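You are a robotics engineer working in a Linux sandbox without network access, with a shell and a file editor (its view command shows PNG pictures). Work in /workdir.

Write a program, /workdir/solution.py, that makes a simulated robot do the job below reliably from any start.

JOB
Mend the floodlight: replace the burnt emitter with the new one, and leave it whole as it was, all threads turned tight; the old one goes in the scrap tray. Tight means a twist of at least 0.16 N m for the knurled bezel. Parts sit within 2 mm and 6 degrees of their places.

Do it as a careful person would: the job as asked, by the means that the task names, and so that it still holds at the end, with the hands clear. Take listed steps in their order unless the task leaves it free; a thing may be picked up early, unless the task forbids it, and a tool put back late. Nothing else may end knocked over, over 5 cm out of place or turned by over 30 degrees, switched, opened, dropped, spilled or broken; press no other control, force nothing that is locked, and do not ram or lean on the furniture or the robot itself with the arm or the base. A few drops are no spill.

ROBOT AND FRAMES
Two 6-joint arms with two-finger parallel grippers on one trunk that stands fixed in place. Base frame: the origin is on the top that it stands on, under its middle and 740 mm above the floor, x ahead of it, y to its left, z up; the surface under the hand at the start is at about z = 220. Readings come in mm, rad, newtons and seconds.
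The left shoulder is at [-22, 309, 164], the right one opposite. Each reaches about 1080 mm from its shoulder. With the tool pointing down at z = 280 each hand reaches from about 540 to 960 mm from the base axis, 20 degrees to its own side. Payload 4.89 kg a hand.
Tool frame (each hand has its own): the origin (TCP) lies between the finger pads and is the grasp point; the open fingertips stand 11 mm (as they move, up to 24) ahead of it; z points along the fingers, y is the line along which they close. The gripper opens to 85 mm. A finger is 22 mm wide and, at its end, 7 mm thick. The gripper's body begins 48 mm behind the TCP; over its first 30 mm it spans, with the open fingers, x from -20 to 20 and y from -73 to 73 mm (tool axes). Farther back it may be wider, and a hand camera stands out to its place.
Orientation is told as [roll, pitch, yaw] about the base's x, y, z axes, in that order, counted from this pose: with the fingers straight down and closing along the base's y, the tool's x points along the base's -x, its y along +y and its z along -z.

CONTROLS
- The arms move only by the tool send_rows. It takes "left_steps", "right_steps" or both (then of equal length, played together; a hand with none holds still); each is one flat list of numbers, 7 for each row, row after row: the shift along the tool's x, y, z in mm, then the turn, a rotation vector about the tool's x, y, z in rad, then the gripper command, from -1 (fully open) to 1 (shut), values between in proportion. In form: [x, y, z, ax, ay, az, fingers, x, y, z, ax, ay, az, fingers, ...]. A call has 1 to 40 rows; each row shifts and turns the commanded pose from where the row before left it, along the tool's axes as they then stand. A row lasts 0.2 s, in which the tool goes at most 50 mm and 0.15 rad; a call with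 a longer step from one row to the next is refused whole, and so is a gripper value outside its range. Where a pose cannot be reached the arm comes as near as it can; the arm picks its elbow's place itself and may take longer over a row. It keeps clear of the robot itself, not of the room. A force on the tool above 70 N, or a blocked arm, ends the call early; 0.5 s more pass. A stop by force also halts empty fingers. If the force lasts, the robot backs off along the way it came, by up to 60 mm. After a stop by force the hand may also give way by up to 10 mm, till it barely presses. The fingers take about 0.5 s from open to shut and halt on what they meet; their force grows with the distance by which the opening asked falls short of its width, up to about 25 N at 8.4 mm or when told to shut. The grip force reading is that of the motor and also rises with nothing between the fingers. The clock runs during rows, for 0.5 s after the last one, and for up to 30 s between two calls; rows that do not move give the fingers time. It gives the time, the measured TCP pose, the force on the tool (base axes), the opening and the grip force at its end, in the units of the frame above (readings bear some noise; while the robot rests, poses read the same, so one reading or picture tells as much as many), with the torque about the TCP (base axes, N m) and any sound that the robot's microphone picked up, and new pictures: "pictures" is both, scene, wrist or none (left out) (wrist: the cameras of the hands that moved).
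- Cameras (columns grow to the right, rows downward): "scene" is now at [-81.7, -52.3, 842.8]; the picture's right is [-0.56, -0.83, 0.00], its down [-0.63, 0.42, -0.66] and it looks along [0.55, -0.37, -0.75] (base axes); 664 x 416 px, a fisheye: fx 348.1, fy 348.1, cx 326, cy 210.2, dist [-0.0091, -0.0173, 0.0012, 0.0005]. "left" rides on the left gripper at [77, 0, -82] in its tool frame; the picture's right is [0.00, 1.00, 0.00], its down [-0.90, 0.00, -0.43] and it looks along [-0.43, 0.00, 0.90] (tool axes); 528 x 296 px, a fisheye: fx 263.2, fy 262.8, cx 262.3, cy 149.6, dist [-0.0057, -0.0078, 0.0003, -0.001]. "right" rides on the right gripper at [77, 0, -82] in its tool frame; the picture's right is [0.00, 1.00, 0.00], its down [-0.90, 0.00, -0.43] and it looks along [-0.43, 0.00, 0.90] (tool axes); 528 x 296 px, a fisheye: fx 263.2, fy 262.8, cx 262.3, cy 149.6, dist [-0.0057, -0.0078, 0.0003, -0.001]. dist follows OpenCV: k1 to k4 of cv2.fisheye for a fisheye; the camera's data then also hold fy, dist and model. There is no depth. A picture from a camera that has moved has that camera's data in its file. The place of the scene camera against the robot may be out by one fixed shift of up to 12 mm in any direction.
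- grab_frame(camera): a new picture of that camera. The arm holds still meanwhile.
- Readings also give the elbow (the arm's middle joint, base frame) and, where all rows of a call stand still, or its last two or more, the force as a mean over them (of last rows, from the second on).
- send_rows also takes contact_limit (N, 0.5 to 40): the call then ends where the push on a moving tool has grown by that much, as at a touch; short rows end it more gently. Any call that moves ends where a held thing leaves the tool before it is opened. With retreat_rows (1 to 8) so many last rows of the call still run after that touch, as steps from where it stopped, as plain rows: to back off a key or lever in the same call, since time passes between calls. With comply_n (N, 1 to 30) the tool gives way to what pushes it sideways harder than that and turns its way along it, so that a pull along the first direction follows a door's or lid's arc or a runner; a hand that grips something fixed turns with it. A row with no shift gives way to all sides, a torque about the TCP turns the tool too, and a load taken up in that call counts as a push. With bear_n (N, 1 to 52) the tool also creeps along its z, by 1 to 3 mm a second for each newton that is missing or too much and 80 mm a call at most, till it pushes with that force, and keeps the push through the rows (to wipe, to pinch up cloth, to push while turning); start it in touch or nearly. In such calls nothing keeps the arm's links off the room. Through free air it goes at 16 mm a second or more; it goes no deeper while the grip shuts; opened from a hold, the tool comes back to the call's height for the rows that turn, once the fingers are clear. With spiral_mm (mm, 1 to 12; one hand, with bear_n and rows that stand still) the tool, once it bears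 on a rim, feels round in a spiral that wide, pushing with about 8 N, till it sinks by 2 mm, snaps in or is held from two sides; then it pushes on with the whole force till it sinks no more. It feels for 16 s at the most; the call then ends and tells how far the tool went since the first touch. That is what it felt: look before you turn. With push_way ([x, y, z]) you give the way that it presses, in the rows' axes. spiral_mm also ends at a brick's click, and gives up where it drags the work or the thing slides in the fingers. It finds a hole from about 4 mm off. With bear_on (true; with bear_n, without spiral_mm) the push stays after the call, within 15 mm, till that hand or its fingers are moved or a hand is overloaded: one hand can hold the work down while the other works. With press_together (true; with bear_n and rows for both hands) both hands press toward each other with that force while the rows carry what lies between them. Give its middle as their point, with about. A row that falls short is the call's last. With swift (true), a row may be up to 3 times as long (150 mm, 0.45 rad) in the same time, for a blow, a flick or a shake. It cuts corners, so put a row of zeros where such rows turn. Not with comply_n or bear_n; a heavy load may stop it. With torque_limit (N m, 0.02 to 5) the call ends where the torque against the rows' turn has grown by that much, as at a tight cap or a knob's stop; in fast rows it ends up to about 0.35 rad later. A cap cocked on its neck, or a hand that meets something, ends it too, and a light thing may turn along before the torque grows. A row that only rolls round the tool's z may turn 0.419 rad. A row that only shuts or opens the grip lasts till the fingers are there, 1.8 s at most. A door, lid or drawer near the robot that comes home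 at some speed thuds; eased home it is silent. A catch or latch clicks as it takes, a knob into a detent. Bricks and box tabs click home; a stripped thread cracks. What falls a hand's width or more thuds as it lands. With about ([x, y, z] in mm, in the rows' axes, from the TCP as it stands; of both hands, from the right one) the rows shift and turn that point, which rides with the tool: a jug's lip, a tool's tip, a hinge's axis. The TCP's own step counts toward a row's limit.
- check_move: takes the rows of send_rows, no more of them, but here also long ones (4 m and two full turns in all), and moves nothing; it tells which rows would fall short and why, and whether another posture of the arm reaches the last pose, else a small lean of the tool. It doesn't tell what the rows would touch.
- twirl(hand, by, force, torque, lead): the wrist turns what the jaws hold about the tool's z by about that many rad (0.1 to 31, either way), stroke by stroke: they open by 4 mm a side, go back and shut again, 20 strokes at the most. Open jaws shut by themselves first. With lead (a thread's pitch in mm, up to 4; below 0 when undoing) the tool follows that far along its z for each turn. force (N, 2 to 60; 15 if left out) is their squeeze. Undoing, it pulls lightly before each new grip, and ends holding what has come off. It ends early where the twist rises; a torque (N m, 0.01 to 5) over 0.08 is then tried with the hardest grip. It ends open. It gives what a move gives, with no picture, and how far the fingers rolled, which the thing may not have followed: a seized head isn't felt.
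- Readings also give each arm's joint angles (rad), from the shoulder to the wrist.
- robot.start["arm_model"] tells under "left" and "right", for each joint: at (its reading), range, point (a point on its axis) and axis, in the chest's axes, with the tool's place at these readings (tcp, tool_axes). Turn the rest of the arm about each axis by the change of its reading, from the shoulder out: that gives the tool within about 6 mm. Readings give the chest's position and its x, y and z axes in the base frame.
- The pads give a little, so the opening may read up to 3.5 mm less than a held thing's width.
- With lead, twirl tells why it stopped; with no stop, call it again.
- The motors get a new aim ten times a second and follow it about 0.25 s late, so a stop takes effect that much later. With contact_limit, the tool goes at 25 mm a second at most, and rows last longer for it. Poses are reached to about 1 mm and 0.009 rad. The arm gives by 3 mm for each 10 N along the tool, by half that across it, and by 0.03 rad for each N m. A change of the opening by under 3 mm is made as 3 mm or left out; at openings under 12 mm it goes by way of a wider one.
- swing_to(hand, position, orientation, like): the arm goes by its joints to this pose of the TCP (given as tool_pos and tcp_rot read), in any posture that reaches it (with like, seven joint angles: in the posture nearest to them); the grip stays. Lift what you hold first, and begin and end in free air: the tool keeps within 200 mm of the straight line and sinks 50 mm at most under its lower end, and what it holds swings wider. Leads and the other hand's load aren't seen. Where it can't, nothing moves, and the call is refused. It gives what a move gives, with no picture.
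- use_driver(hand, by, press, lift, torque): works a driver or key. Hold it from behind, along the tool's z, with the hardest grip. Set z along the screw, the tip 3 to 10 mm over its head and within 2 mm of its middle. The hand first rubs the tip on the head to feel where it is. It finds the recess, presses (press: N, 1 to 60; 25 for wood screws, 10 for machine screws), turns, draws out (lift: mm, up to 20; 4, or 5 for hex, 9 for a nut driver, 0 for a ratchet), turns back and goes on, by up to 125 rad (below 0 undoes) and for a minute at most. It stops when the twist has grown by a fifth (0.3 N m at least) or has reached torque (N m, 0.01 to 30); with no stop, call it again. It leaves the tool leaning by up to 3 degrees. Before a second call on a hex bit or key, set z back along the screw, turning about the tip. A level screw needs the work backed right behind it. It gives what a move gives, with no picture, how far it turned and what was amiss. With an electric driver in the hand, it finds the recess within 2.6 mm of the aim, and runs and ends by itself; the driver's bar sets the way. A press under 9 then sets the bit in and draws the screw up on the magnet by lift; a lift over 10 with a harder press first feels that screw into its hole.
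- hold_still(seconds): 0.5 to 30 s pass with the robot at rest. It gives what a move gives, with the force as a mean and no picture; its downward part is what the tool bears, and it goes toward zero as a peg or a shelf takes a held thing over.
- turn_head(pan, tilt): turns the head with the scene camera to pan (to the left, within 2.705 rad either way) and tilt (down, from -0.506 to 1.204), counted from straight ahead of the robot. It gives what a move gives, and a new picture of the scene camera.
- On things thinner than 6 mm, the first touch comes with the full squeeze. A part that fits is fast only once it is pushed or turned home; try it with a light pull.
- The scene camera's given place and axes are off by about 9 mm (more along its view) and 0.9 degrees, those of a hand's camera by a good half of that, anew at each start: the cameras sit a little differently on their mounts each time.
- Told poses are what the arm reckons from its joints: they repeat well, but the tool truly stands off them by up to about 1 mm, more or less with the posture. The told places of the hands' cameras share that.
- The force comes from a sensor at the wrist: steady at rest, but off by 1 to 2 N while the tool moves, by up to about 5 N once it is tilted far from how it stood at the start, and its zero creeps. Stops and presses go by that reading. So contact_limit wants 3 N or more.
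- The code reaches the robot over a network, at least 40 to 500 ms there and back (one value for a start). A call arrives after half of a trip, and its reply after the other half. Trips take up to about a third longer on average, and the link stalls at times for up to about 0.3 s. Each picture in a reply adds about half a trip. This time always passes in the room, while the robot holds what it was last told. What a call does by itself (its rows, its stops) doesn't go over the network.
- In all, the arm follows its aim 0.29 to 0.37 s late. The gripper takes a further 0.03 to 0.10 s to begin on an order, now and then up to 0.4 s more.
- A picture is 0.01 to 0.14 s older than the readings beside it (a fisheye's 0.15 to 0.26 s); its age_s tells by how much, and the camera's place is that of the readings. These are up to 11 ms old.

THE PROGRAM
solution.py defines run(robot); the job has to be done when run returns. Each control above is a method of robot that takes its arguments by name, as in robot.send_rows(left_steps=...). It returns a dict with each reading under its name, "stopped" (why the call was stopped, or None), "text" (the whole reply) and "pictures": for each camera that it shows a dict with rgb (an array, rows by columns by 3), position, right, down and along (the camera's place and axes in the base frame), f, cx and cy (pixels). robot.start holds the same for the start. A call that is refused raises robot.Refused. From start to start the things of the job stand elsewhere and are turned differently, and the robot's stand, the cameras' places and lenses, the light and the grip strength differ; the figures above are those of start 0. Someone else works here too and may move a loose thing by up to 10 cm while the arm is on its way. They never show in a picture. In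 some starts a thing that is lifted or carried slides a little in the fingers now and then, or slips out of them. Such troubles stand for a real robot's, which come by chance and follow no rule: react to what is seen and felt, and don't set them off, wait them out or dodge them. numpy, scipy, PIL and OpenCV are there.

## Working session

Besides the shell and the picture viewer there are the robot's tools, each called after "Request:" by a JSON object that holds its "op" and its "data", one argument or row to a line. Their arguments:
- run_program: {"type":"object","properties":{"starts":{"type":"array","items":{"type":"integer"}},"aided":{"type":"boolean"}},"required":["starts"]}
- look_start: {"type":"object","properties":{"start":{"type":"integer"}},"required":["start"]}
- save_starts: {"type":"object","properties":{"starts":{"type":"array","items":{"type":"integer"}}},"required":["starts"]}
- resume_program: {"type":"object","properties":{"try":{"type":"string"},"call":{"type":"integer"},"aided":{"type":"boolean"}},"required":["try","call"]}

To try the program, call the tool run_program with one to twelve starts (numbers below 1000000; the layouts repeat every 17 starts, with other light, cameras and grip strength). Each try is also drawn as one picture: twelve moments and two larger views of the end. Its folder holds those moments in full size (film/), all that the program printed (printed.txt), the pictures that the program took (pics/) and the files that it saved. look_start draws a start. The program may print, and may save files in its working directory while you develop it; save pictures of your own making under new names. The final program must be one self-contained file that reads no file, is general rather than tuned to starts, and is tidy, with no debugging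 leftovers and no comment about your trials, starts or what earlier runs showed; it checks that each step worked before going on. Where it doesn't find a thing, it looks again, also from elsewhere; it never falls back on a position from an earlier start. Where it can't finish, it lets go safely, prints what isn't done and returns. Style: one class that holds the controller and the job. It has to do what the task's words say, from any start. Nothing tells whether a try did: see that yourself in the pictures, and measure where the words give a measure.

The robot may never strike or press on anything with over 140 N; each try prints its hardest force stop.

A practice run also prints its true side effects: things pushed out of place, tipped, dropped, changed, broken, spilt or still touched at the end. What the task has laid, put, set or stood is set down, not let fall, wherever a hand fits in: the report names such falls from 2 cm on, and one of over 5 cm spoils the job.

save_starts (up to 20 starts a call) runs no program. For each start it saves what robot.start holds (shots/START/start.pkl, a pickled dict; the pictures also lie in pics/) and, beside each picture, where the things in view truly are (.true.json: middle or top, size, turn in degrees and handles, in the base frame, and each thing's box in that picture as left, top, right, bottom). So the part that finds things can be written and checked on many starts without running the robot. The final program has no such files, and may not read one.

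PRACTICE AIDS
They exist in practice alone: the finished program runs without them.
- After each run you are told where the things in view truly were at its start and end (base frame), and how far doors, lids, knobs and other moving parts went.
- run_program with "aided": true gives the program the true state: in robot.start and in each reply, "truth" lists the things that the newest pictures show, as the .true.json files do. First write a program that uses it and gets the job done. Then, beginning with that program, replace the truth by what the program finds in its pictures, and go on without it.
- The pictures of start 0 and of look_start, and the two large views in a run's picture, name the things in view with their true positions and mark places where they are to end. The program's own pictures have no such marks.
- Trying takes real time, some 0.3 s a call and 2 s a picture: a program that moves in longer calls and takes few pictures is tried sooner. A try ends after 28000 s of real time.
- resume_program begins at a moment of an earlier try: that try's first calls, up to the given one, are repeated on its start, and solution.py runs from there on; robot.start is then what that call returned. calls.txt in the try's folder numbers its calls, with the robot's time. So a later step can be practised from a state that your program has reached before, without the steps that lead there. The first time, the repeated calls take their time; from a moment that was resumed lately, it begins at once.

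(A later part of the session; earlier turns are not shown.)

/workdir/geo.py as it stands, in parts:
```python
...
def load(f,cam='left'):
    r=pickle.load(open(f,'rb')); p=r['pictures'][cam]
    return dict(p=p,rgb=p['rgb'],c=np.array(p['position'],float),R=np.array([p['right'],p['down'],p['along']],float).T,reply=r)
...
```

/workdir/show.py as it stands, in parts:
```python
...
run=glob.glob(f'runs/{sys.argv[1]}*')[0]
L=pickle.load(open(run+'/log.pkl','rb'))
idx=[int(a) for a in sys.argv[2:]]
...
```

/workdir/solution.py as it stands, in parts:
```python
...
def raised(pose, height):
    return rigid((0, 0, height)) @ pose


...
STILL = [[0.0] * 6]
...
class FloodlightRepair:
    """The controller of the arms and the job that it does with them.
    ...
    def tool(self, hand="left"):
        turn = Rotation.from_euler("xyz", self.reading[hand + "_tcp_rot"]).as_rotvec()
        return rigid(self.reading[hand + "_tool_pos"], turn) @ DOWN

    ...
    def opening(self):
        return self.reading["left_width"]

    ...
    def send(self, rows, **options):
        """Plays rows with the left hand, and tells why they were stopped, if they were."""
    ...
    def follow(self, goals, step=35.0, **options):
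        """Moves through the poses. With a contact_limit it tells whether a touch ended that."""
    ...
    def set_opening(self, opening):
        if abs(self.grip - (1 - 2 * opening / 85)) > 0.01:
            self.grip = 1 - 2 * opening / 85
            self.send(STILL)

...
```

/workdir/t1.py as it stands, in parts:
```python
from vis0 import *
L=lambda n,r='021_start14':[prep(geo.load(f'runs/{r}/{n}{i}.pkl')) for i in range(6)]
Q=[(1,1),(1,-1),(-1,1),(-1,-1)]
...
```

```bash
cd /workdir && cat > pl.sh <<'E'
#!/bin/bash
# usage: pl.sh run [from-pattern] [n]
grep -v "held thing left the tool" runs/$1/printed.txt | grep -v "housing_in.*True" | grep -v "press_rim\|turn_rim" | sed 's/; the commanded pose is now the measured one//' | cut -c1-${W:-200}
E
chmod +x pl.sh; for s in 3 10 14; do echo == $s; ./pl.sh 030_start$s | head -32; done
```

```text
== 3
#11 p3 25s survey(False) -> [3] 
#29 p9 50s find_floodlight() -> None <[ 176.9 -159.9   -0. ] y91.4 t0.0> mount [ 4.   1.7 -1.3] [-0.1 -0.  -0.8]
      #94 187s stopped in row 14 (left hand): the torque grew by the amount asked None [] [ 178. -162.  114.]
#95 p16 188s unscrew() -> None 
#102 p18 197s locate(bezel) -> <[ 177.8 -160.2   60. ] y92.5 t0.3> flo[178,-163,39]-88/0 knu[178,-162,76]-85/0 len[178,-162,78]-88/0 bur[178,-162,77]-88/0 emi[185,-282,8]-73/0
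#110 p19 212s close_on(bezel, <[ 177.8 -160.2   60. ] y92.5 t0.3>) -> None z88.4 F[-0.1, 0.3, 0.8] T0.01 w59.6
#111 p19 214s ease_up() -> None z94.4 F[-0.3, 0.0, -0.7] T-0.02 w59.6
#111 p19 214s take(bezel) -> None 
#115 p20 220s look_past_load() -> view <[  0.4  -0.7 -28. ] y-155.9 t0.7>
      #118 231s stopped in row 13 (left hand): the force on the tool changed by as much as was asked; the commanded pose now lies on the row's line, as far along as the tool got None [] [ 260. -246.  
#118 p20 231s touch_down(<[ 258.9 -246.2   27.9] y-18.7 t179.3>) -> 0.35 z28.3 F[-0.4, -0.6, 0.8] T0.0 w59.6
#121 p20 236s stand(<[ 258. -246.    0.] y92.4 t0.0>) -> True 
#121 p20 236s set_aside() -> None 
#128 p22 245s locate(lens plate) -> <[ 177.3 -159.9   72.1] y92.4 t0.4> flo[178,-162,39]-88/0 knu[259,-248,16]-83/0 len[178,-162,78]-88/0 bur[178,-162,77]-88/0 emi[185,-282,8]-73/0
#136 p23 259s close_on(lens plate, <[ 177.3 -159.9   72.1] y92.4 t0.4>) -> None z95.4 F[-0.4, 0.0, 0.2] T0.0 w47.9
#138 p24 262s ease_up() -> None z101.0 F[-1.3, -0.2, 0.0] T0.0 w47.9
      #140 266s stopped in row 11 (left hand): the force on the tool changed by as much as was asked; the commanded pose now lies on the row's line, as far along as the tool got None [] [ 177. -160.  
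#140 p25 266s touch_down(<[ 177.5 -160.3   95.4] y-165.6 t179.6>) -> 0.00 z95.4 F[0.0, -0.9, 1.2] T0.0 w47.9
#144 p25 272s close_on(lens plate, <[ 177.2 -160.2   72.1] y92.4 t0.4>) -> None z95.4 F[-0.3, -0.6, 0.9] T0.01 w47.9
#146 p26 275s ease_up() -> None z101.1 F[-0.7, -1.2, -0.7] T-0.01 w47.9
      #148 279s stopped in row 12 (left hand): the force on the tool changed by as much as was asked; the commanded pose now lies on the row's line, as far along as the tool got None [] [ 177. -160.  
#148 p27 279s touch_down(<[ 177.6 -160.    95.4] y-140.9 t179.5>) -> -0.30 z95.1 F[-0.3, -0.3, 1.5] T0.0 w47.9
#152 p27 286s close_on(lens plate, <[ 177.3 -159.9   72.1] y92.4 t0.4>) -> None z95.3 F[-0.1, -0.2, 1.2] T0.01 w47.9
#154 p28 289s ease_up() -> None z101.7 F[0.0, -0.6, -0.3] T-0.01 w47.9
      #156 293s stopped in row 13 (left hand): the force on the tool changed by as much as was asked; the commanded pose now lies on the row's line, as far along as the tool got None [] [ 178. -160.  
#156 p29 293s touch_down(<[ 177.6 -159.7   95.3] y-140.9 t179.5>) -> 0.40 z95.7 F[0.3, -0.1, 1.1] T0.0 w47.9
#160 p29 300s close_on(lens plate, <[ 177.4 -159.7   72.1] y92.4 t0.4>) -> None z95.8 F[-0.5, 0.2, 3.8] T0.01 w47.9
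#162 p30 302s ease_up() -> None z101.2 F[-0.6, 0.1, -0.8] T0.0 w47.9
      #164 306s stopped in row 10 (left hand): the force on the tool changed by as much as was asked; the commanded pose now lies on the row's line, as far along as the tool got None [] [ 177. -160.  
#164 p31 306s touch_down(<[ 177.7 -159.7   95.8] y-122.0 t179.6>) -> -0.10 z95.7 F[-0.7, -0.4, 0.4] T0.01 w47.9
#168 p31 313s close_on(lens plate, <[ 177.5 -159.7   72.1] y92.4 t0.4>) -> None z95.9 F[-1.7, -0.1, 0.2] T0.0 w47.9
#168 take(lens plate) !! the burnt emitter clings to the lens plate | 
== 10
#11 p3 24s survey(False) -> [3] 
#29 p9 45s find_floodlight() -> None <[ 222.6 -222.    -0. ] y32.1 t0.0> mount [-3.5  2.  -0.6] [ 0.1  0.1 -0.1]
#93 p16 168s unscrew() -> None 
#100 p18 176s locate(bezel) -> <[ 222.1 -223.9   59.7] y32.5 t0.5> flo[224,-224,39]-148/0 knu[224,-224,75]49/0 len[224,-224,78]-148/0 bur[224,-224,77]-148/0 emi[195,-117,8]40/0
#108 p19 188s close_on(bezel, <[ 222.1 -223.9   59.7] y32.5 t0.5>) -> None z87.9 F[-0.6, -0.3, 0.2] T0.0 w59.1
#112 ease_up() !! the bezel isn't free yet | 
#112 take(bezel) !! the bezel isn't free yet | 
Trouble: the bezel isn't free yet.
      #128 226s stopped in row 14 (left hand): the torque grew by the amount asked None [] [ 222. -226.  114.]
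#129 p22 227s unscrew() -> None 
#136 p24 235s locate(bezel) -> <[ 219.9 -224.6   60.2] y32.3 t0.5> flo[222,-224,39]-148/0 knu[222,-225,76]-140/0 len[223,-225,78]-148/0 bur[223,-225,77]-148/0 emi[195,-117,8]40/0
#144 p25 248s close_on(bezel, <[ 219.9 -224.6   60.2] y32.3 t0.5>) -> None z88.9 F[-0.1, 0.5, 0.4] T0.03 w58.9
#145 p25 250s ease_up() -> None z94.1 F[0.3, 0.7, -0.9] T0.01 w58.9
#145 p25 250s take(bezel) -> None 
#149 p26 255s look_past_load() -> view <[ -2.   -1.7 -28.1] y-175.6 t0.5>
      #152 266s stopped in row 15 (left hand): the force on the tool changed by as much as was asked; the commanded pose now lies on the row's line, as far along as the tool got None [] [ 116. -176.  
#152 p26 266s touch_down(<[ 115.6 -176.3   28.1] y-108.8 t179.5>) -> 0.71 z28.8 F[-0.4, -0.5, 0.9] T0.03 w58.9
#155 p26 271s stand(<[ 114. -174.    0.] y92.7 t0.0>) -> True 
#155 p26 271s set_aside() -> None 
#163 p28 280s locate(lens plate) -> <[ 221.1 -224.5   72.4] y32.6 t0.7> flo[222,-224,39]-148/0 knu[116,-174,16]-80/0 len[223,-225,78]-148/0 bur[223,-225,77]-148/0 emi[195,-117,8]40/0
#171 p29 293s close_on(lens plate, <[ 221.1 -224.5   72.4] y32.6 t0.7>) -> None z95.4 F[-0.4, -0.6, 0.3] T0.01 w47.5
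#173 p30 295s ease_up() -> None z101.0 F[-0.5, 0.1, -0.7] T0.0 w47.5
      #175 299s stopped in row 11 (left hand): the force on the tool changed by as much as was asked; the commanded pose now lies on the row's line, as far along as the tool got None [] [ 221. -224.  
#175 p31 299s touch_down(<[ 220.9 -224.4   95.4] y45.6 t179.3>) -> 0.40 z95.8 F[0.1, 0.7, 0.7] T0.01 w47.5
#179 p31 305s close_on(lens plate, <[ 221.1 -224.3   72.4] y32.6 t0.7>) -> None z95.9 F[0.1, 0.7, 2.5] T0.01 w47.5
#181 p32 307s ease_up() -> None z100.5 F[0.2, 0.3, -1.3] T-0.01 w47.5
      #183 310s stopped in row 10 (left hand): the force on the tool changed by as much as was asked; the commanded pose now lies on the row's line, as far along as the tool got None [] [ 221. -224.  
#183 p33 310s touch_down(<[ 221.  -224.5   95.9] y40.6 t179.2>) -> -0.30 z95.6 F[0.2, 0.4, 0.4] T0.01 w47.5
#187 p33 316s close_on(lens plate, <[ 221.1 -224.4   72.4] y32.6 t0.7>) -> None z96.0 F[0.1, 0.1, 0.9] T0.01 w47.5
#189 p34 319s ease_up() -> None z101.6 F[-0.5, 0.3, -0.5] T-0.01 w47.5
      #191 322s stopped in row 11 (left hand): the force on the tool changed by as much as was asked; the commanded pose now lies on the row's line, as far along as the tool got None [] [ 221. -224.  
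#191 p35 322s touch_down(<[ 220.6 -224.5   96. ] y48.0 t179.1>) -> -0.20 z95.8 F[-1.1, 0.4, 0.2] T0.01 w47.5
== 14
#11 p3 23s survey(False) -> [3] 
#29 p9 42s find_floodlight() -> None <[ 197.5 -194.3    0. ] y109.0 t0.0> mount [ 1.7 -2.1  1.4] [-0.   0.5  0.2]
      #94 159s stopped in row 14 (left hand): the torque grew by the amount asked None [] [ 199. -196.  114.]
#95 p16 161s unscrew() -> None 
#102 p18 168s locate(bezel) -> <[ 197.  -199.4   60.6] y109.2 t0.3> flo[198,-198,39]-71/0 knu[198,-198,76]-67/0 len[198,-198,78]-71/0 bur[198,-198,77]-71/0 emi[168,-101,8]-15/0
#110 p19 179s close_on(bezel, <[ 197.  -199.4   60.6] y109.2 t0.3>) -> None z88.8 F[-0.4, 0.5, 0.1] T0.0 w59.9
#111 p19 181s ease_up() -> None z94.5 F[-0.3, 0.0, -0.9] T-0.04 w59.9
#111 p19 181s take(bezel) -> None 
#115 p20 186s look_past_load() -> view <[ -0.5  -1.5 -28.1] y-139.2 t0.8>
      #118 196s stopped in row 13 (left hand): the force on the tool changed by as much as was asked; the commanded pose now lies on the row's line, as far along as the tool got None [] [ 295. -265.  
#118 p20 196s touch_down(<[ 295.3 -264.9   28.1] y-133.3 t179.2>) -> 0.86 z29.0 F[-0.4, -0.1, 0.5] T-0.01 w59.9
#121 p20 200s stand(<[ 294. -264.    0.] y129.2 t0.0>) -> True 
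#121 p20 200s set_aside() -> None 
#128 p22 208s locate(lens plate) -> <[ 197.1 -198.8   72.2] y109.0 t0.3> flo[198,-198,39]-71/0 knu[295,-263,16]-48/0 len[198,-198,78]-71/0 bur[198,-198,77]-71/0 emi[168,-101,8]-15/0
#136 p23 219s close_on(lens plate, <[ 197.1 -198.8   72.2] y109.0 t0.3>) -> None z95.4 F[-0.5, 0.2, 0.7] T0.0 w47.5
#138 p24 221s ease_up() -> None z100.9 F[-0.4, -0.4, -0.8] T-0.04 w47.5
      #140 224s stopped in row 11 (left hand): the force on the tool changed by as much as was asked; the commanded pose now lies on the row's line, as far along as the tool got None [] [ 197. -199.  
#140 p25 224s touch_down(<[ 196.8 -199.    95.4] y168.0 t179.7>) -> -0.10 z95.3 F[0.0, -0.1, 0.7] T-0.01 w47.5
#144 p25 229s close_on(lens plate, <[ 197.1 -199.1   72.2] y109.0 t0.3>) -> None z95.4 F[-0.1, -0.3, 0.0] T0.0 w47.5
#146 p26 232s ease_up() -> None z101.2 F[-0.7, -0.3, -0.5] T-0.01 w47.5
      #148 235s stopped in row 11 (left hand): the force on the tool changed by as much as was asked; the commanded pose now lies on the row's line, as far along as the tool got None [] [ 197. -199.  
#148 p27 235s touch_down(<[ 196.6 -199.    95.4] y168.0 t179.7>) -> -0.10 z95.3 F[-0.3, -0.2, 0.1] T-0.01 w47.5
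#152 p27 240s close_on(lens plate, <[ 197.1 -199.1   72.2] y109.0 t0.3>) -> None z95.5 F[0.3, -0.2, 0.1] T-0.03 w47.5
#154 p28 242s ease_up() -> None z100.9 F[-0.3, -0.1, -0.7] T-0.03 w47.5
      #156 245s stopped in row 10 (left hand): the force on the tool changed by as much as was asked; the commanded pose now lies on the row's line, as far along as the tool got None [] [ 197. -198.  
#156 p29 245s touch_down(<[ 196.7 -199.2   95.5] y168.0 t179.7>) -> 0.10 z95.6 F[-0.3, -0.6, 0.6] T-0.02 w47.5
#160 p29 251s close_on(lens plate, <[ 197.  -199.3   72.2] y109.0 t0.3>) -> None z95.6 F[-0.1, 0.0, -0.1] T-0.03 w47.5
#162 p30 253s ease_up() -> None z101.3 F[-0.2, -0.2, -0.5] T-0.04 w47.5
      #164 256s stopped in row 13 (left hand): the force on the tool changed by as much as was asked; the commanded pose now lies on the row's line, as far along as the tool got None [] [ 196. -200.  
#164 p31 256s touch_down(<[ 196.7 -199.5   95.6] y168.0 t179.7>) -> 0.20 z95.8 F[0.3, -0.1, -0.1] T-0.01 w47.5
#168 p31 262s close_on(lens plate, <[ 197.  -199.6   72.2] y109.0 t0.3>) -> None z95.9 F[0.1, 0.0, -0.1] T-0.01 w47.5
#168 take(lens plate) !! the burnt emitter clings to the lens plate | 
```

```bash
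cd /workdir && for s in 3 10 14; do echo == $s; ./pl.sh 030_start$s | grep -v "stopped in row\|housing_in\|survey" | grep -n "locate\|Trouble\|take(\|look_past\|stand(" | sed -n 7,26p; done; echo; ./pl.sh 030_start6 | grep -v "stopped in row" | head -90
```

```text
== 3
26:Trouble: the burnt emitter clings to the lens plate.
27:#172 p32 320s look_past_load() -> view <[ -2.5  -0.9 -23. ] y-55.6 t0.5>
29:#176 p32 333s stand(<[ 294. -138.    0.] y-167.3 t0.0>) -> False 
30:#179 p33 337s look_past_load() -> view <[ -0.9  -1.1 -24.7] y-55.8 t0.4>
31:#182 p33 347s stand(<[294.  60.   0.] y-167.3 t0.0>) -> False 
32:#186 p34 352s look_past_load() -> view <[ -1.1  -0.9 -24.1] y-55.4 t0.3>
34:#192 p34 368s stand(<[294. 150.   0.] y-167.5 t0.0>) -> True 
36:#269 locate(lens plate) !! the housing isn't to be seen | flo[178,-161,39]-88/0 knu[259,-248,16]-83/0 len[294,148,6]12/0 bur[299,53,8]12/0 emi[185,-282,8]-73/0
37:#269 take(lens plate) !! the housing isn't to be seen | 
38:Trouble: the housing isn't to be seen.
39:#345 locate(lens plate) !! the housing isn't to be seen | flo[178,-161,39]-88/0 knu[259,-248,16]-83/0 len[294,148,6]12/0 bur[299,53,8]12/0 emi[185,-282,8]-73/0
40:#345 take(lens plate) !! the housing isn't to be seen | 
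41:Trouble: the housing isn't to be seen.
42:#418 locate(lens plate) !! the housing isn't to be seen | flo[178,-161,39]-88/0 knu[259,-248,16]-83/0 len[294,148,6]12/0 bur[299,53,8]12/0 emi[185,-282,8]-73/0
43:#418 take(lens plate) !! the housing isn't to be seen | 
44:Trouble: the housing isn't to be seen.
45:#488 locate(lens plate) !! the housing isn't to be seen | flo[178,-161,39]-88/0 knu[259,-248,16]-83/0 len[294,148,6]12/0 bur[299,53,8]12/0 emi[185,-282,8]-73/0
46:#488 take(lens plate) !! the housing isn't to be seen | 
47:Trouble: the housing isn't to be seen.
48:#561 locate(lens plate) !! the housing isn't to be seen | flo[178,-161,39]-88/0 knu[259,-248,16]-83/0 len[294,148,6]12/0 bur[299,53,8]12/0 emi[185,-282,8]-73/0
== 10
15:#155 p26 271s stand(<[ 114. -174.    0.] y92.7 t0.0>) -> True 
17:#163 p28 280s locate(lens plate) -> <[ 221.1 -224.5   72.4] y32.6 t0.7> flo[222,-224,39]-148/0 knu[116,-174,16]-80/0 len[223,-225,78]-148/0 bur[223,-225,77]-148/0 emi[195,-117,8]40/0
31:#203 take(lens plate) !! the burnt emitter clings to the lens plate | 
32:Trouble: the burnt emitter clings to the lens plate.
33:#207 p38 345s look_past_load() -> view <[ -2.6  -0.6 -21.6] y24.1 t1.5>
35:#211 p38 357s stand(<[ 294. -120.    0.] y12.4 t0.0>) -> False 
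36:#214 p39 361s look_past_load() -> view <[ -1.9   0.1 -22.4] y24.1 t2.1>
38:#218 p39 372s stand(<[294.  60.   0.] y32.7 t0.0>) -> False 
39:#222 p40 376s look_past_load() -> view <[ -1.7   0.1 -22.3] y24.0 t2.0>
41:#225 p40 385s stand(<[222. 114.   0.] y32.7 t0.0>) -> False 
42:#229 p41 390s look_past_load() -> view <[ -1.9   0.1 -22.4] y24.3 t0.4>
44:#235 p41 404s stand(<[294. 168.   0.] y32.5 t0.0>) -> True 
46:#317 locate(lens plate) !! the housing isn't to be seen | flo[222,-224,39]-148/0 knu[116,-174,16]-80/0 len[296,168,6]-148/0 bur[235,112,8]-148/0 emi[195,-117,8]40/0
47:#317 take(lens plate) !! the housing isn't to be seen | 
48:Trouble: the housing isn't to be seen.
49:#389 locate(lens plate) !! the housing isn't to be seen | flo[222,-224,39]-148/0 knu[116,-174,16]-80/0 len[296,168,6]-148/0 bur[235,112,8]-148/0 emi[195,-117,8]40/0
50:#389 take(lens plate) !! the housing isn't to be seen | 
51:Trouble: the housing isn't to be seen.
52:#465 locate(lens plate) !! the housing isn't to be seen | flo[222,-224,39]-148/0 knu[116,-174,16]-80/0 len[296,168,6]-148/0 bur[235,112,8]-148/0 emi[195,-117,8]40/0
53:#465 take(lens plate) !! the housing isn't to be seen | 
== 14
26:Trouble: the burnt emitter clings to the lens plate.
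27:#172 p32 268s look_past_load() -> view <[ -0.5  -0.8 -22.4] y-59.8 t0.9>
29:#176 p32 279s stand(<[ 294. -120.    0.] y-170.7 t0.0>) -> False 
30:#179 p33 282s look_past_load() -> view <[  1.1  -0.9 -24.3] y-60.7 t0.2>
32:#185 p33 296s stand(<[276.  60.  -0.] y-171.5 t0.0>) -> True 
34:#256 locate(lens plate) !! the housing isn't to be seen | flo[198,-200,39]-71/0 knu[295,-263,16]-48/0 len[277,61,9]9/0 bur[277,62,8]9/0 emi[168,-101,8]-15/0
35:#256 take(lens plate) !! the housing isn't to be seen | 
36:Trouble: the housing isn't to be seen.
37:#326 locate(lens plate) !! the housing isn't to be seen | flo[198,-200,39]-71/0 knu[295,-263,16]-48/0 len[277,61,9]9/0 bur[277,62,8]9/0 emi[168,-101,8]-15/0
38:#326 take(lens plate) !! the housing isn't to be seen | 
39:Trouble: the housing isn't to be seen.
40:#398 locate(lens plate) !! the housing isn't to be seen | flo[198,-200,39]-71/0 knu[295,-263,16]-48/0 len[277,61,9]9/0 bur[277,62,8]9/0 emi[168,-101,8]-15/0
41:#398 take(lens plate) !! the housing isn't to be seen | 
42:Trouble: the housing isn't to be seen.
43:#476 locate(lens plate) !! the housing isn't to be seen | flo[198,-200,39]-71/0 knu[295,-263,16]-48/0 len[277,61,9]9/0 bur[277,62,8]9/0 emi[168,-101,8]-15/0
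44:#476 take(lens plate) !! the housing isn't to be seen | 
45:Trouble: the housing isn't to be seen.
46:#549 locate(lens plate) !! the housing isn't to be seen | flo[198,-200,39]-71/0 knu[295,-263,16]-48/0 len[277,61,9]9/0 bur[277,62,8]9/0 emi[168,-101,8]-15/0
47:#549 take(lens plate) !! the housing isn't to be seen | 
48:Trouble: the housing isn't to be seen.

#11 p3 25s survey(False) -> [3] 
#29 p9 52s find_floodlight() -> None <[ 169.3 -322.8    0. ] y99.6 t0.0> mount [ 2.5  3.4 12.1] [-0.3  0.9 -0.4]
#157 p22 261s unscrew() -> None 
#164 p24 269s locate(bezel) -> <[ 171.8 -325.8   60.8] y100.3 t0.8> flo[170,-327,39]-80/0 knu[170,-327,76]-114/0 len[170,-327,78]-80/0 bur[170,-327,77]-80/0 emi[115,-169,8]-126/0
#172 p25 283s close_on(bezel, <[ 171.8 -325.8   60.8] y100.3 t0.8>) -> None z89.5 F[-0.3, 0.7, 2.5] T-0.02 w59.7
#176 ease_up() !! the bezel isn't free yet | 
#176 take(bezel) !! the bezel isn't free yet | 
Trouble: the bezel isn't free yet.
#193 p28 317s unscrew() -> None 
#200 p30 324s locate(bezel) -> <[ 171.6 -325.3   60.8] y99.6 t1.2> flo[170,-327,39]-80/0 knu[170,-327,76]-77/0 len[170,-327,78]-80/0 bur[170,-327,77]-80/0 emi[115,-169,8]-126/0
#208 p31 338s close_on(bezel, <[ 171.6 -325.3   60.8] y99.6 t1.2>) -> None z89.4 F[-0.4, 0.0, 0.3] T0.01 w58.9
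#209 p31 340s ease_up() -> None z95.0 F[-0.5, -0.1, -0.8] T-0.02 w58.9
#209 p31 340s take(bezel) -> None 
#213 p32 346s look_past_load() -> view <[  1.4  -1.1 -28.5] y-121.8 t1.7>
#216 p32 356s touch_down(<[ 186.6 -211.1   28.6] y-171.3 t178.3>) -> 0.93 z29.5 F[-0.4, 0.2, 0.1] T0.01 w58.9
#219 p32 361s stand(<[ 186. -210.    0.] y59.4 t0.0>) -> True 
#219 p32 361s set_aside() -> None 
#227 p34 370s locate(lens plate) -> <[ 170.8 -325.8   72.6] y99.3 t0.2> flo[170,-326,39]-80/0 knu[185,-212,16]-123/0 len[170,-327,78]-80/0 bur[170,-327,77]-80/0 emi[115,-169,8]-126/0
#235 p35 384s close_on(lens plate, <[ 170.8 -325.8   72.6] y99.3 t0.2>) -> None z95.6 F[-0.3, 0.0, -0.4] T0.0 w47.9
#237 p36 387s ease_up() -> None z101.4 F[-0.2, -0.1, -0.7] T-0.01 w47.9
#238 p37 387s take(lens plate) -> None 
#242 p38 393s look_past_load() -> view <[  0.1  -0.1 -23.5] y-127.8 t0.4>
#245 p38 404s touch_down(<[ 276.3 -174.    23.5] y132.1 t179.6>) -> 0.78 z24.3 F[-0.9, 0.0, 0.7] T0.01 w47.9
#248 p38 408s stand(<[ 276. -174.    0.] y99.4 t0.0>) -> True 
#248 p38 408s set_aside() -> None 
#258 p41 420s survey(False) -> [3] 
#258 p41 420s locate_tray() -> None 
#264 p43 429s locate(burnt emitter) -> <[ 170.7 -325.8   69.4] y-80.0 t0.7> flo[170,-326,39]-80/0 knu[185,-212,16]-123/0 len[275,-175,6]-81/0 bur[170,-327,76]-80/0 emi[115,-169,8]-126/0
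#272 p44 442s close_on(burnt emitter, <[ 170.7 -325.8   69.4] y-80.0 t0.7>) -> None z98.3 F[-0.7, -0.5, -0.1] T0.01 w8.0
#273 p44 444s ease_up() -> None z104.9 F[-0.5, -0.2, -1.0] T0.0 w8.0
#273 p44 444s take(burnt emitter) -> None 
#277 p45 450s look_past_load() -> view <[  0.2   1.3 -30. ] y-29.9 t0.3>
#279 p45 459s touch_down(<[ 288.4 -307.7   34. ] y85.9 t179.7>) -> -0.71 z33.3 F[-0.5, -0.1, 0.5] T0.01 w8.0
#282 p45 464s stand(<[ 289.3 -307.     4. ] y-79.8 t0.0>) -> True 
#289 p47 472s locate(burnt emitter) -> <[ 289.9 -307.     4.3] y-78.8 t0.3> flo[170,-326,39]-80/0 knu[185,-212,16]-123/0 len[275,-175,6]-81/0 bur[289,-308,12]-78/0 emi[115,-169,8]-126/0
#289 p47 472s scrap() -> None 
#298 p50 483s survey(False) -> [3] 
#304 p52 498s locate(new emitter) -> <[ 116.2 -168.4    0.6] y-125.9 t0.7> flo[170,-326,39]-80/0 knu[185,-212,16]-123/0 len[275,-175,6]-81/0 bur[289,-308,12]-78/0 emi[115,-169,8]-126/0
#312 p53 513s close_on(new emitter, <[ 116.2 -168.4    0.6] y-125.9 t0.7>) -> None z29.1 F[-0.6, -0.3, 0.1] T0.01 w8.0
#313 p53 515s ease_up() -> None z35.4 F[-0.9, -0.1, -0.9] T-0.01 w8.0
#313 p53 515s take(new emitter) -> None 
#317 p54 521s look_past_load() -> view <[  0.3   0.2 -28.8] y25.5 t0.8>
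#319 p55 524s look_past_load() -> view <[  1.4   0.3 -30.4] y25.1 t0.9>
#323 p55 535s touch_down(<[ 170.8 -324.5   99.9] y-47.1 t179.1>) -> -1.59 z98.3 F[-0.4, -0.7, 0.8] T0.01 w8.0
#325 p55 538s seat(new emitter) -> None 
#333 p57 547s locate(new emitter) -> <[ 170.9 -324.9   69.2] y100.6 t0.6> flo[170,-326,39]-80/0 knu[185,-212,16]-123/0 len[275,-175,6]-81/0 bur[289,-308,12]-78/0 emi[170,-326,77]-79/0
#339 p59 556s locate(lens plate) -> <[ 276.  -173.9    0.3] y98.8 t1.2> flo[170,-326,39]-80/0 knu[185,-212,16]-123/0 len[275,-175,6]-81/0 bur[289,-308,12]-78/0 emi[170,-326,77]-79/0
#347 p60 570s close_on(lens plate, <[ 276.  -173.9    0.3] y98.8 t1.2>) -> None z23.6 F[-0.8, 0.0, -0.3] T0.0 w47.5
#348 p60 572s ease_up() -> None z29.2 F[-0.9, 0.0, -1.2] T0.0 w47.5
#348 p60 572s take(lens plate) -> None 
#352 p61 579s look_past_load() -> view <[  0.5   0.5 -23.1] y-149.4 t1.2>
#354 p62 582s look_past_load() -> view <[  0.6   0.6 -23.1] y-149.8 t1.0>
#358 p62 593s touch_down(<[ 170.3 -324.5   95.6] y122.7 t179.0>) -> -0.04 z95.6 F[-0.8, -0.1, 0.1] T0.01 w47.5
#360 p62 596s seat(lens plate) -> None 
#368 p64 605s locate(lens plate) -> <[ 171.1 -325.1   72.3] y100.8 t0.2> flo[170,-326,39]-80/0 knu[185,-212,16]-123/0 len[170,-326,78]-79/0 bur[289,-308,12]-78/0 emi[170,-326,77]-79/0
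#374 p66 614s locate(bezel) -> <[ 186.5 -211.4    0.7] y120.0 t0.7> flo[170,-326,39]-80/0 knu[185,-212,16]-123/0 len[170,-326,78]-79/0 bur[289,-308,12]-78/0 emi[170,-326,77]-79/0
#382 p67 628s close_on(bezel, <[ 186.5 -211.4    0.7] y120.0 t0.7>) -> None z29.3 F[-0.5, 0.0, 2.2] T0.0 w59.7
#383 p67 630s ease_up() -> None z34.6 F[-0.7, -0.3, -1.3] T0.0 w59.7
#383 p67 630s take(bezel) -> None 
#390 p68 639s look_past_load() -> view <[ -1.5   0.5 -29. ] y164.7 t0.2>
#392 p69 642s look_past_load() -> view <[ -1.3   0.4 -28.4] y164.7 t0.2>
#396 p69 656s touch_down(<[ 170.6 -326.1   88.4] y141.5 t179.8>) -> 1.07 z89.5 F[-1.5, 0.3, -0.3] T0.02 w59.7
#398 p69 659s seat(bezel) -> None 
#406 p71 668s locate(bezel) -> <[ 171.4 -325.    61. ] y100.6 t0.6> flo[170,-326,39]-80/0 knu[170,-326,76]179/0 len[170,-326,78]-79/0 bur[289,-308,12]-78/0 emi[170,-326,77]-80/0
#519 p85 889s screw_down() -> None 
The bezel took 0.59 N m.
The floodlight is mended.
calls 530 checks 106 pics 86 flo[171,-329,39]-79/0 knu[171,-329,72]-176/0 len[171,-329,78]-78/0 bur[289,-308,12]-78/0 emi[171,-328,77]-78/0
```

```bash
cd /workdir && cat > zoom.py <<'E'
import sys,pickle,glob,cv2,numpy as np
# zoom.py run:idx,idx ... ; crops around the fingers
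ims=[]
box=(190,130,340,290)
for a in sys.argv[1:]:
    if a.startswith('box='): box=tuple(map(int,a[4:].split(','))); continue
    r,ix=a.split(':')
    L=pickle.load(open(glob.glob(f'runs/{r}')[0]+'/log.pkl','rb'))
    for i in map(int,ix.split(',')):
        e=L[i-1]; im=e['picture']['rgb'][box[1]:box[3],box[0]:box[2],::-1]
        im=(255*(im/255.)**0.7).astype(np.uint8)
        im=cv2.resize(im,None,fx=400/im.shape[1],fy=400/im.shape[1],interpolation=cv2.INTER_CUBIC)
        cv2.putText(im,f"{r} p{i} {e['tag'][-22:]}",(4,12),0,0.45,(0,0,255),1); ims.append(im)
        print(r,i,e['tool'][:3,3].round(1),[(t['name'][:4],t['centre'],t['tilt']) for t in e['truth'] if t['name'] in('lens plate','burnt emitter')])
cols=4
while len(ims)%cols: ims.append(ims[0]*0)
cv2.imwrite('v/a.png',np.vstack([np.hstack(ims[i:i+cols]) for i in range(0,len(ims),cols)]))
E
python3 zoom.py 030_start3:24,25,32,33 030_start14:24,25,32,33 030_start6:36,37 028_start11:24,25
```

```text
030_start3 24 [ 177.5 -160.3   95.4] [('lens', [178.0, -161.0, 77.0], 0), ('burn', [178.0, -161.0, 76.0], 0)]
030_start3 25 [ 177.5 -160.3  101. ] [('lens', [178.0, -161.0, 83.0], 0), ('burn', [178.0, -161.0, 82.0], 0)]
030_start3 32 [ 285.2 -160.5  121.2] [('lens', [286.0, -161.0, 103.0], 0), ('burn', [286.0, -161.0, 102.0], 0)]
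030_start3 33 [285.5  33.8 121.2] [('lens', [286.0, 34.0, 102.0], 1), ('burn', [286.0, 33.0, 101.0], 0)]
030_start14 24 [ 196.8 -199.    95.4] [('lens', [198.0, -199.0, 77.0], 0), ('burn', [198.0, -199.0, 76.0], 0)]
030_start14 25 [ 197.  -199.   100.9] [('lens', [198.0, -199.0, 83.0], 0), ('burn', [198.0, -199.0, 82.0], 0)]
030_start14 32 [ 284.8 -143.4  122.7] [('lens', [285.0, -143.0, 104.0], 0), ('burn', [285.0, -142.0, 103.0], 0)]
030_start14 33 [267.3  36.3 120.2] [('lens', [267.0, 37.0, 102.0], 0), ('burn', [267.0, 37.0, 101.0], 0)]
030_start6 36 [ 171.  -325.6   95.6] [('lens', [170.0, -327.0, 77.0], 0), ('burn', [170.0, -327.0, 76.0], 0)]
030_start6 37 [ 171.1 -325.8  101.4] [('lens', [170.0, -327.0, 83.0], 0), ('burn', [170.0, -327.0, 76.0], 0)]
028_start11 24 [ 182.8 -136.4   95.6] [('lens', [184.0, -137.0, 77.0], 0), ('burn', [185.0, -137.0, 76.0], 0)]
028_start11 25 [ 183.6 -136.3  101.7] [('lens', [185.0, -137.0, 83.0], 0), ('burn', [185.0, -137.0, 76.0], 0)]
```

View /workdir/v/a.png

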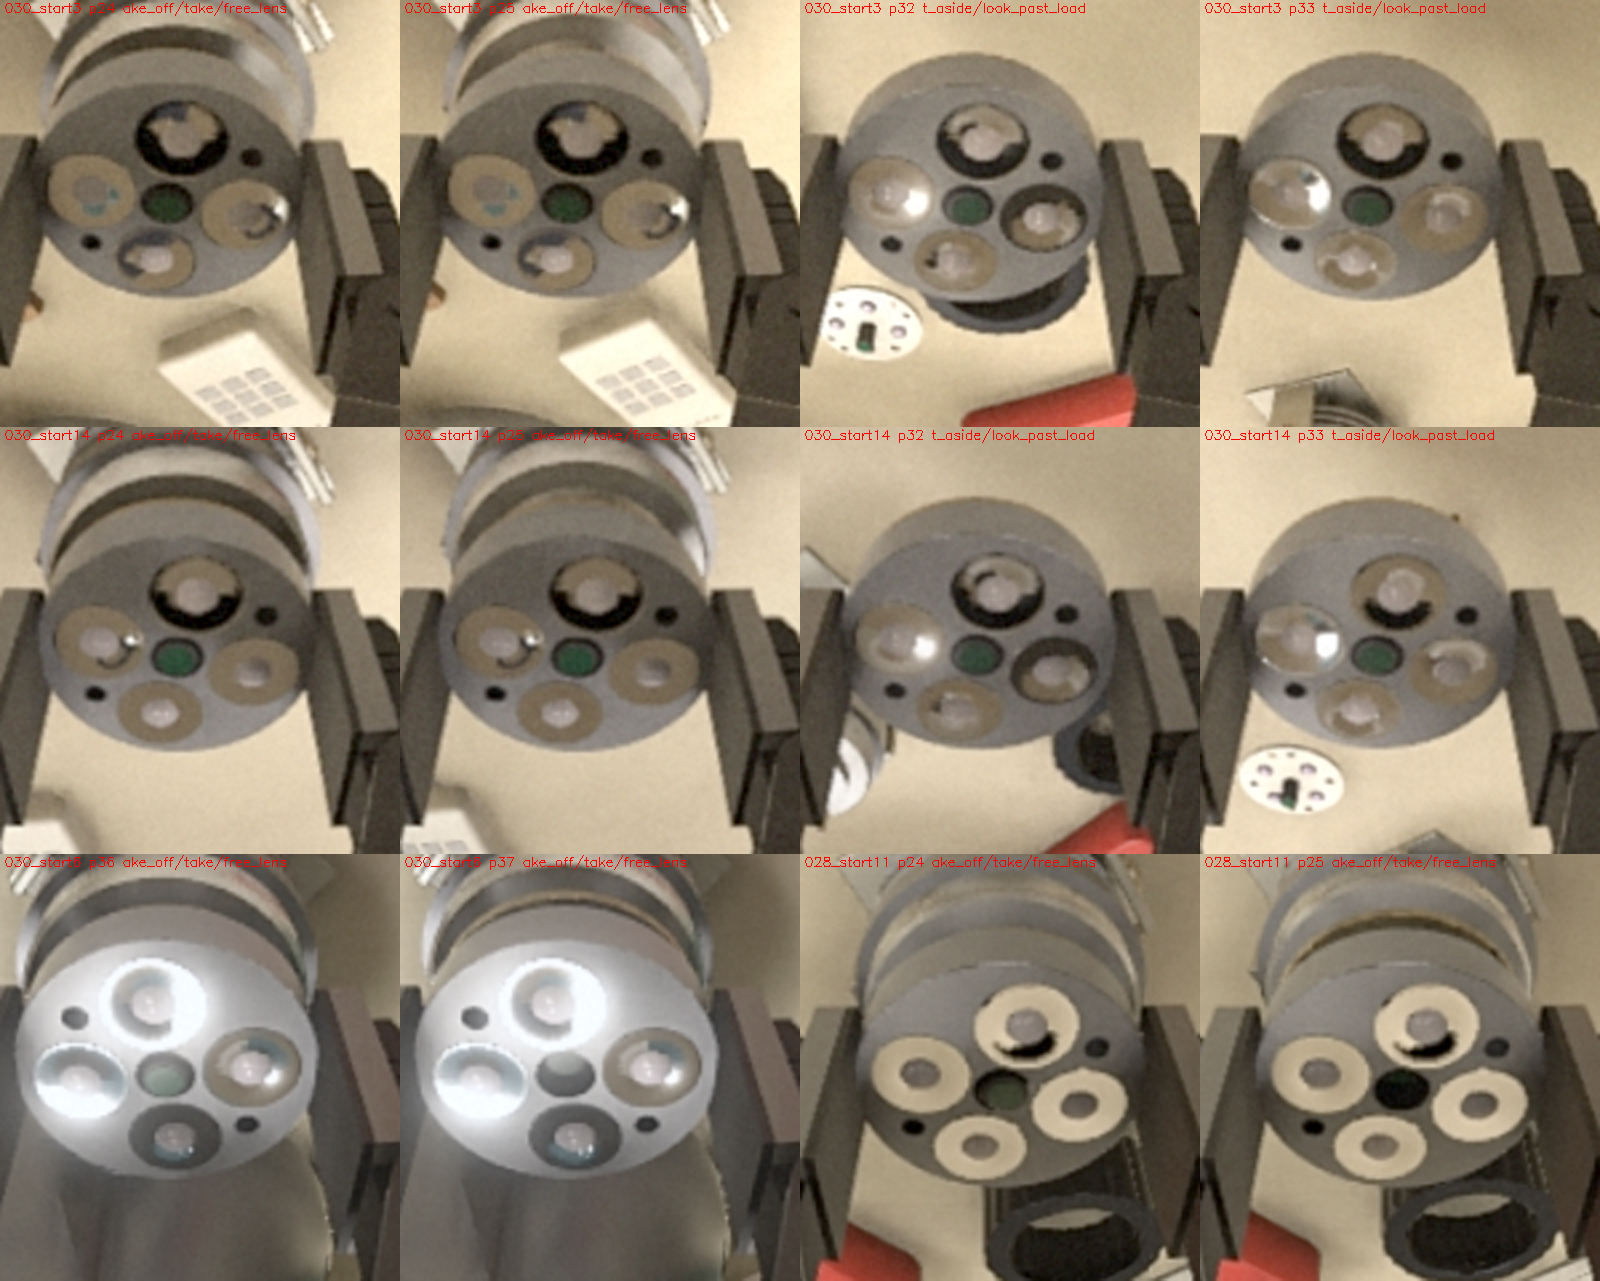

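```bash
cd /workdir && ls runs | tr '\n' ' '; echo; cat exp.py | head -80; grep -l -i "burn" runs/0[01]*/printed.txt runs/02[0-2]*/printed.txt; sed -n 1,200p base_dev.py | head -90
```

```text
002_start1 003_start1 004_start11 005_start11 006_start11 007_start11 008_start11 008_start3 009_start11 009_start3 010_start3 011_start3 012_start3 013_start3 014_start3 015_start3 016_start3 017_start3 018_start3 019_start10 019_start11 019_start14 020_start10 021_start14 022_start14 023_start6 023_start7 024_start0 024_start1 024_start2 024_start3 024_start4 024_start5 024_start8 024_start9 025_start10 025_start11 025_start12 025_start13 025_start14 025_start15 025_start16 026_start3 027_start3 028_start11 029_start11 030_start10 030_start14 030_start3 030_start6 

def run(robot):
    np.set_printoptions(suppress=True,linewidth=200)
    j=FloodlightRepair(robot); j.send([[0]*6])
    j.follow([hand_at(177,-160,150,-2)])
    t0=j.tool()
    def show(tag):
        d=inverse(t0)@j.tool(); print(tag,d[:3,3].round(1),(1000*turn_of(d)).round(0))
    Z=[[0]*6]*2
    for i in range(9): j.send([[.25,0,0,0,0,0]]+Z); show('x+.25')
    for i in range(6): j.send([[0,-.3,0,0,0,0]]+Z); show('y-.3')
    for i in range(5): j.send([[0,0,0,0,0,.003]]+Z); show('rz+3')
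    for i in range(3): j.send([[1.3,0,0,0,0,0]]+Z); show('x+1.3')
    for i in range(2): j.send([[-2.4,0,0,0,0,0]]+Z); show('x-2.4')
    for i in range(3): j.send([[0,0,1,0,0,0]]*5+Z); show('z+5')
    for i in range(3): j.send([[0,0,.6,0,0,0]]*5+Z,contact_limit=4); show('z+3 c')
    for i in range(3): j.send([[0,0,0,.004,0,0]]+Z); show('rx+4')
    for i in range(3): j.send([[5,5,0,0,0,0],[-4.8,-5,0,0,0,0]]+Z); show('out/back +.2')
runs/004_start11/printed.txt
runs/005_start11/printed.txt
runs/006_start11/printed.txt
runs/007_start11/printed.txt
runs/008_start11/printed.txt
runs/008_start3/printed.txt
runs/009_start3/printed.txt
runs/010_start3/printed.txt
runs/012_start3/printed.txt
runs/013_start3/printed.txt
runs/014_start3/printed.txt
runs/015_start3/printed.txt
runs/016_start3/printed.txt
runs/017_start3/printed.txt
runs/018_start3/printed.txt
runs/019_start10/printed.txt
runs/019_start11/printed.txt
runs/019_start14/printed.txt
runs/020_start10/printed.txt
runs/021_start14/printed.txt
import numpy as np, cv2, pickle
from scipy.spatial.transform import Rotation as Rot
R0=np.diag([-1.,1.,-1.])
def rpy(r,p,y): return Rot.from_euler('xyz',[r,p,y]).as_matrix()@R0
class Dev:
    def __init__(s,robot):
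        s.r=robot; s.last=robot.start; s.grip={'left':-1.,'right':-1.}; s.n=0; s.log=[]
    def pose(s,h):
        return np.array(s.last[h+'_tool_pos'],float), rpy(*s.last[h+'_tcp_rot'])
    def show(s,tag,h):
        l=s.last
        print(tag,l[h+'_tool_pos'],'yaw',l[h+'_tcp_rot'][2],'F',l[h+'_force'],'Tz',l[h+'_wrist_torque'][2],'w',l[h+'_width'],l['stopped'] or '')
        extra=[x for x in l['text'].split('\n') if not x.startswith(('left_','right_','chest','head','clock')) and 'joints allow' not in x]
        extra=[x for x in extra if not x.startswith('stopped')]
        if extra: print('    ',extra)
    def rows(s,h,p,R,step=40,ang=0.13,g=None):
        p0,Ra=s.pose(h)
        if R is None: R=Ra
        g=s.grip[h] if g is None else g
        rv=Rot.from_matrix(Ra.T@R).as_rotvec()
        n=int(max(1,np.ceil(np.linalg.norm(p-p0)/step),np.ceil(np.linalg.norm(rv)/ang)))
        out=[];Rc=Ra
        for i in range(n):
            out.append(list(Rc.T@((p-p0)/n))+list(rv/n)+[g]); Rc=Rc@Rot.from_rotvec(rv/n).as_matrix()
        return out
    def go(s,h,p,R=None,step=40,ang=0.13,tag='go',**kw):
        rows=s.rows(h,np.array(p,float),R,step,ang)
        for i in range(0,len(rows),40):
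            s.last=s.r.send_rows(**{h+'_steps':[float(x) for r in rows[i:i+40] for x in r]},**kw)
            if s.last['stopped']: break
        s.show(tag,h); return s.last
    def send(s,h,rows,tag='rows',**kw):
        s.last=s.r.send_rows(**{h+'_steps':[float(x) for r in rows for x in r]},**kw); s.show(tag,h); return s.last
    def fingers(s,h,g,n=1):
        s.grip[h]=g
        return s.send(h,[[0,0,0,0,0,0,g]]*n,tag='grip')
    def width(s,h,w,n=1): return s.fingers(h,1-2*w/85,n)
    def pic(s,c,name):
        r=s.r.grab_frame(camera=c); p=r['pictures'][c]
        pickle.dump({k:v for k,v in r.items()},open(f'{name}.pkl','wb'))
        cv2.imwrite(f'{name}.png',p['rgb'][...,::-1])
        return p
    def look(s,h,target,dist,R,name):
        cam=R@np.array([77,0,-82.]); al=R@np.array([-.43,0,.903])
        p=np.array(target)-al*dist-cam
        s.go(h,p,R,tag=name); return s.pic(h,name)
    def truth(s,cam='scene',names=('floodlight housing','knurled bezel','lens plate','burnt emitter','emitter')):
        r=s.r.grab_frame(camera=cam)
        t=r.get('truth')
        if isinstance(t,dict): t=t.get('things',t)
        out={}
        for x in t:
            if x['name'] in names:
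                out[x['name']]=x
        print('      T',' | '.join(f"{n.split()[0][:5]} {[int(v) for v in x['centre']]} y{x['yaw']:.0f} t{x['tilt']}" for n,x in out.items()))
        return out
    def wrench(s,h,n=8,tag='wrench',**kw):
        F=[];T=[]
        for i in range(n):
            s.last=s.r.send_rows(**{h+'_steps':[0,0,0,0,0,0,s.grip[h]]*3},**kw)
            F.append(s.last[h+'_force']);T.append(s.last[h+'_wrist_torque'])
        print(tag,'F',np.round(np.mean(F,0),2),np.round(np.std(F,0),2),'T',np.round(np.mean(T,0),3),np.round(np.std(T,0),3),'z',s.last[h+'_tool_pos'][2])
        return np.mean(F,0),np.mean(T,0)
    def path(s,h,poses,step=40,ang=0.13,tag='path',**kw):
        keep=s.last; rows=[]
        p0,Ra=s.pose(h)
        for p,R in poses:
            p=np.array(p,float)
            rv=Rot.from_matrix(Ra.T@R).as_rotvec()
            n=int(max(1,np.ceil(np.linalg.norm(p-p0)/step),np.ceil(np.linalg.norm(rv)/ang)))
            for i in range(n):
                rows.append(list(Ra.T@((p-p0)/n))+list(rv/n)+[s.grip[h]]); Ra=Ra@Rot.from_rotvec(rv/n).as_matrix()
            p0=p
        for i in range(0,len(rows),40):
            s.last=s.r.send_rows(**{h+'_steps':[float(x) for r in rows[i:i+40] for x in r]},**kw)
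            if s.last['stopped']: break
        s.show(tag,h)
    def park(s):
        p,R=s.pose('left')
        s.path('left',[([p[0],p[1],380],R),([330,150,380],R)])
        p,R=s.pose('right')
        B=np.array([60,-420.]); a0=np.arctan2(p[1]-B[1],p[0]-B[0])
        poses=[([p[0],p[1],max(p[2],400)],R)]
        for a in np.linspace(a0,3.0,16):
            poses.append(([B[0]+270*np.cos(a),B[1]+270*np.sin(a),450],rpy(0,0,a-a0)))
        s.path('right',poses)
        print(s.last['right_joint angles'])
    def bezel_off(d,P,spot):
        h='left'
        R=rpy(0,0,-4.0)
```

```bash
cd /workdir && cat > xbase.py <<'E'
np.set_printoptions(suppress=True, linewidth=200, precision=1)
def T(j,tag='',names=('lens plate','burnt emitter')):
    r=j.robot.grab_frame(camera='left')
    print(tag,j.tool()[:3,3].round(1),'F',j.reading['left_force'],'w',j.opening(),[(t['name'][:4],t['centre'],t['yaw'],t['tilt']) for t in r.get('truth',[]) if t['name'] in names])
E
cat > x.sh <<'E'
#!/bin/bash
cd /workdir; cat src/[a-g]_*.py xbase.py exp.py > solution.py; python3 -m py_compile solution.py
E
chmod +x x.sh
cat > exp.py <<'E'
def run(robot):
    j=FloodlightRepair(robot); j.grip=1-2*62/85
    t0=j.tool(); T(j,'start')
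    for dz in (5,3,1.5,0,0,3):
        j.follow([raised(t0,dz)],step=2); j.set_opening(0); T(j,f'closed {dz}')
        t1=j.tool()
        j.follow([raised(t1,4)],step=2); T(j,'  lifted')
        j.follow([t1],step=2); j.set_opening(62); j.send(2*STILL)
E
./x.sh
```

```text
(no output)
```

Request:
{"op": "resume_program", "data": {
  "try": "030_start14",
  "call": 135,
  "aided": true
}}

```text
start 14: the program ran to its end; ended at 274 s after 49 calls; force stops 0; side effects: none; picture: runs/031_start14/film.png
truly, at the start (base frame, mm): floodlight housing middle [199.0, -193.0, 39.0], turned -71.0 degrees; emitter middle [168.0, -101.0, 8.0], turned -15.0 degrees; lens plate middle [199.0, -193.0, 78.0], turned -71.0 degrees; knurled bezel middle [199.0, -193.0, 72.0], turned -71.0 degrees; burnt emitter middle [199.0, -193.0, 77.0], turned -71.0 degrees; flood scrap top [268.0, -406.0, 4.0], turned -61.0 degrees; leaflet middle [467.0, -206.0, 133.0], turned -91.0 degrees; ribbed block middle [248.0, -30.0, 8.0], turned -90.0 degrees; leaflet middle [487.0, 290.0, 133.0], turned -90.0 degrees; top tool cabinet drawer middle [251.0, -900.0, 132.0], slid to 0.0 (shut 0.0, open 375.0)
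truly, at the end (base frame, mm): floodlight housing middle [198.0, -199.0, 39.0], turned -71.0 degrees; emitter middle [168.0, -101.0, 8.0], turned -15.0 degrees; lens plate middle [198.0, -200.0, 78.0], turned -72.0 degrees; knurled bezel middle [295.0, -263.0, 16.0], turned -48.0 degrees; burnt emitter middle [198.0, -200.0, 77.0], turned -72.0 degrees; flood scrap top [268.0, -406.0, 4.0], turned -61.0 degrees; ribbed block middle [248.0, -30.0, 8.0], turned -90.0 degrees; ribbed block middle [138.0, -30.0, 8.0], turned -90.0 degrees; white keypad middle [28.0, -105.0, 8.0], turned -89.0 degrees; scrap tray middle [268.0, -406.0, 14.0], turned -61.0 degrees; leaflet middle [467.0, -206.0, 133.0], turned -91.0 degrees
truly, parts that move: top tool cabinet drawer slides from 0 (shut) to 375 (open) mm: 0 at the start, 0 to 0 on the way, 0 at the end
start [ 196.9 -199.3   95.2] F [-0.6, 0.4, 0.2] w 62.1 [('lens', [198.0, -198.0, 78.0], -71.0, 0), ('burn', [198.0, -198.0, 77.0], -71.0, 0)]
closed 5 [ 196.6 -199.4  100.1] F [-0.1, -0.1, -0.4] w 47.5 [('lens', [198.0, -200.0, 77.0], -71.0, 0), ('burn', [198.0, -199.0, 76.0], -71.0, 0)]
  lifted [ 196.8 -199.5  103.6] F [-0.1, 0.3, -0.5] w 47.5 [('lens', [197.0, -200.0, 81.0], -71.0, 0), ('burn', [198.0, -199.0, 77.0], -71.0, 0)]
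closed 3 [ 196.8 -198.9   98.1] F [0.1, -0.7, 0.0] w 47.5 [('lens', [198.0, -199.0, 77.0], -71.0, 0), ('burn', [198.0, -199.0, 76.0], -71.0, 0)]
  lifted [ 196.8 -199.1  101.6] F [-0.2, -0.1, -0.6] w 47.5 [('lens', [198.0, -199.0, 81.0], -71.0, 0), ('burn', [198.0, -199.0, 80.0], -71.0, 0)]
closed 1.5 [ 196.6 -199.2   97.4] F [0.1, -0.3, -0.4] w 47.5 [('lens', [198.0, -199.0, 77.0], -72.0, 0), ('burn', [198.0, -199.0, 76.0], -72.0, 0)]
  lifted [ 196.6 -198.9  100.9] F [-0.1, -0.2, -1.1] w 47.5 [('lens', [198.0, -199.0, 81.0], -72.0, 0), ('burn', [198.0, -199.0, 80.0], -72.0, 0)]
closed 0 [ 196.5 -199.6   94.7] F [-0.5, -0.2, -0.1] w 47.5 [('lens', [197.0, -200.0, 77.0], -71.0, 0), ('burn', [198.0, -200.0, 76.0], -71.0, 0)]
  lifted [ 196.5 -199.6   98.3] F [-0.6, 0.4, -0.6] w 47.5 [('lens', [197.0, -200.0, 81.0], -71.0, 0), ('burn', [198.0, -200.0, 80.0], -71.0, 0)]
closed 0 [ 196.7 -199.4   95.1] F [-0.6, -0.4, 0.2] w 47.5 [('lens', [198.0, -200.0, 77.0], -71.0, 0), ('burn', [198.0, -199.0, 76.0], -71.0, 0)]
  lifted [ 196.7 -199.2   98.9] F [0.1, -0.6, -0.7] w 47.5 [('lens', [198.0, -200.0, 81.0], -71.0, 0), ('burn', [198.0, -199.0, 80.0], -71.0, 0)]
closed 3 [ 197.4 -199.6   98. ] F [-0.1, -0.6, -0.2] w 47.5 [('lens', [198.0, -200.0, 77.0], -71.0, 0), ('burn', [198.0, -200.0, 76.0], -71.0, 0)]
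  lifted [ 197.3 -199.5  102. ] F [0.5, -0.5, -0.8] w 47.5 [('lens', [198.0, -200.0, 81.0], -71.0, 0), ('burn', [198.0, -200.0, 80.0], -71.0, 0)]
```

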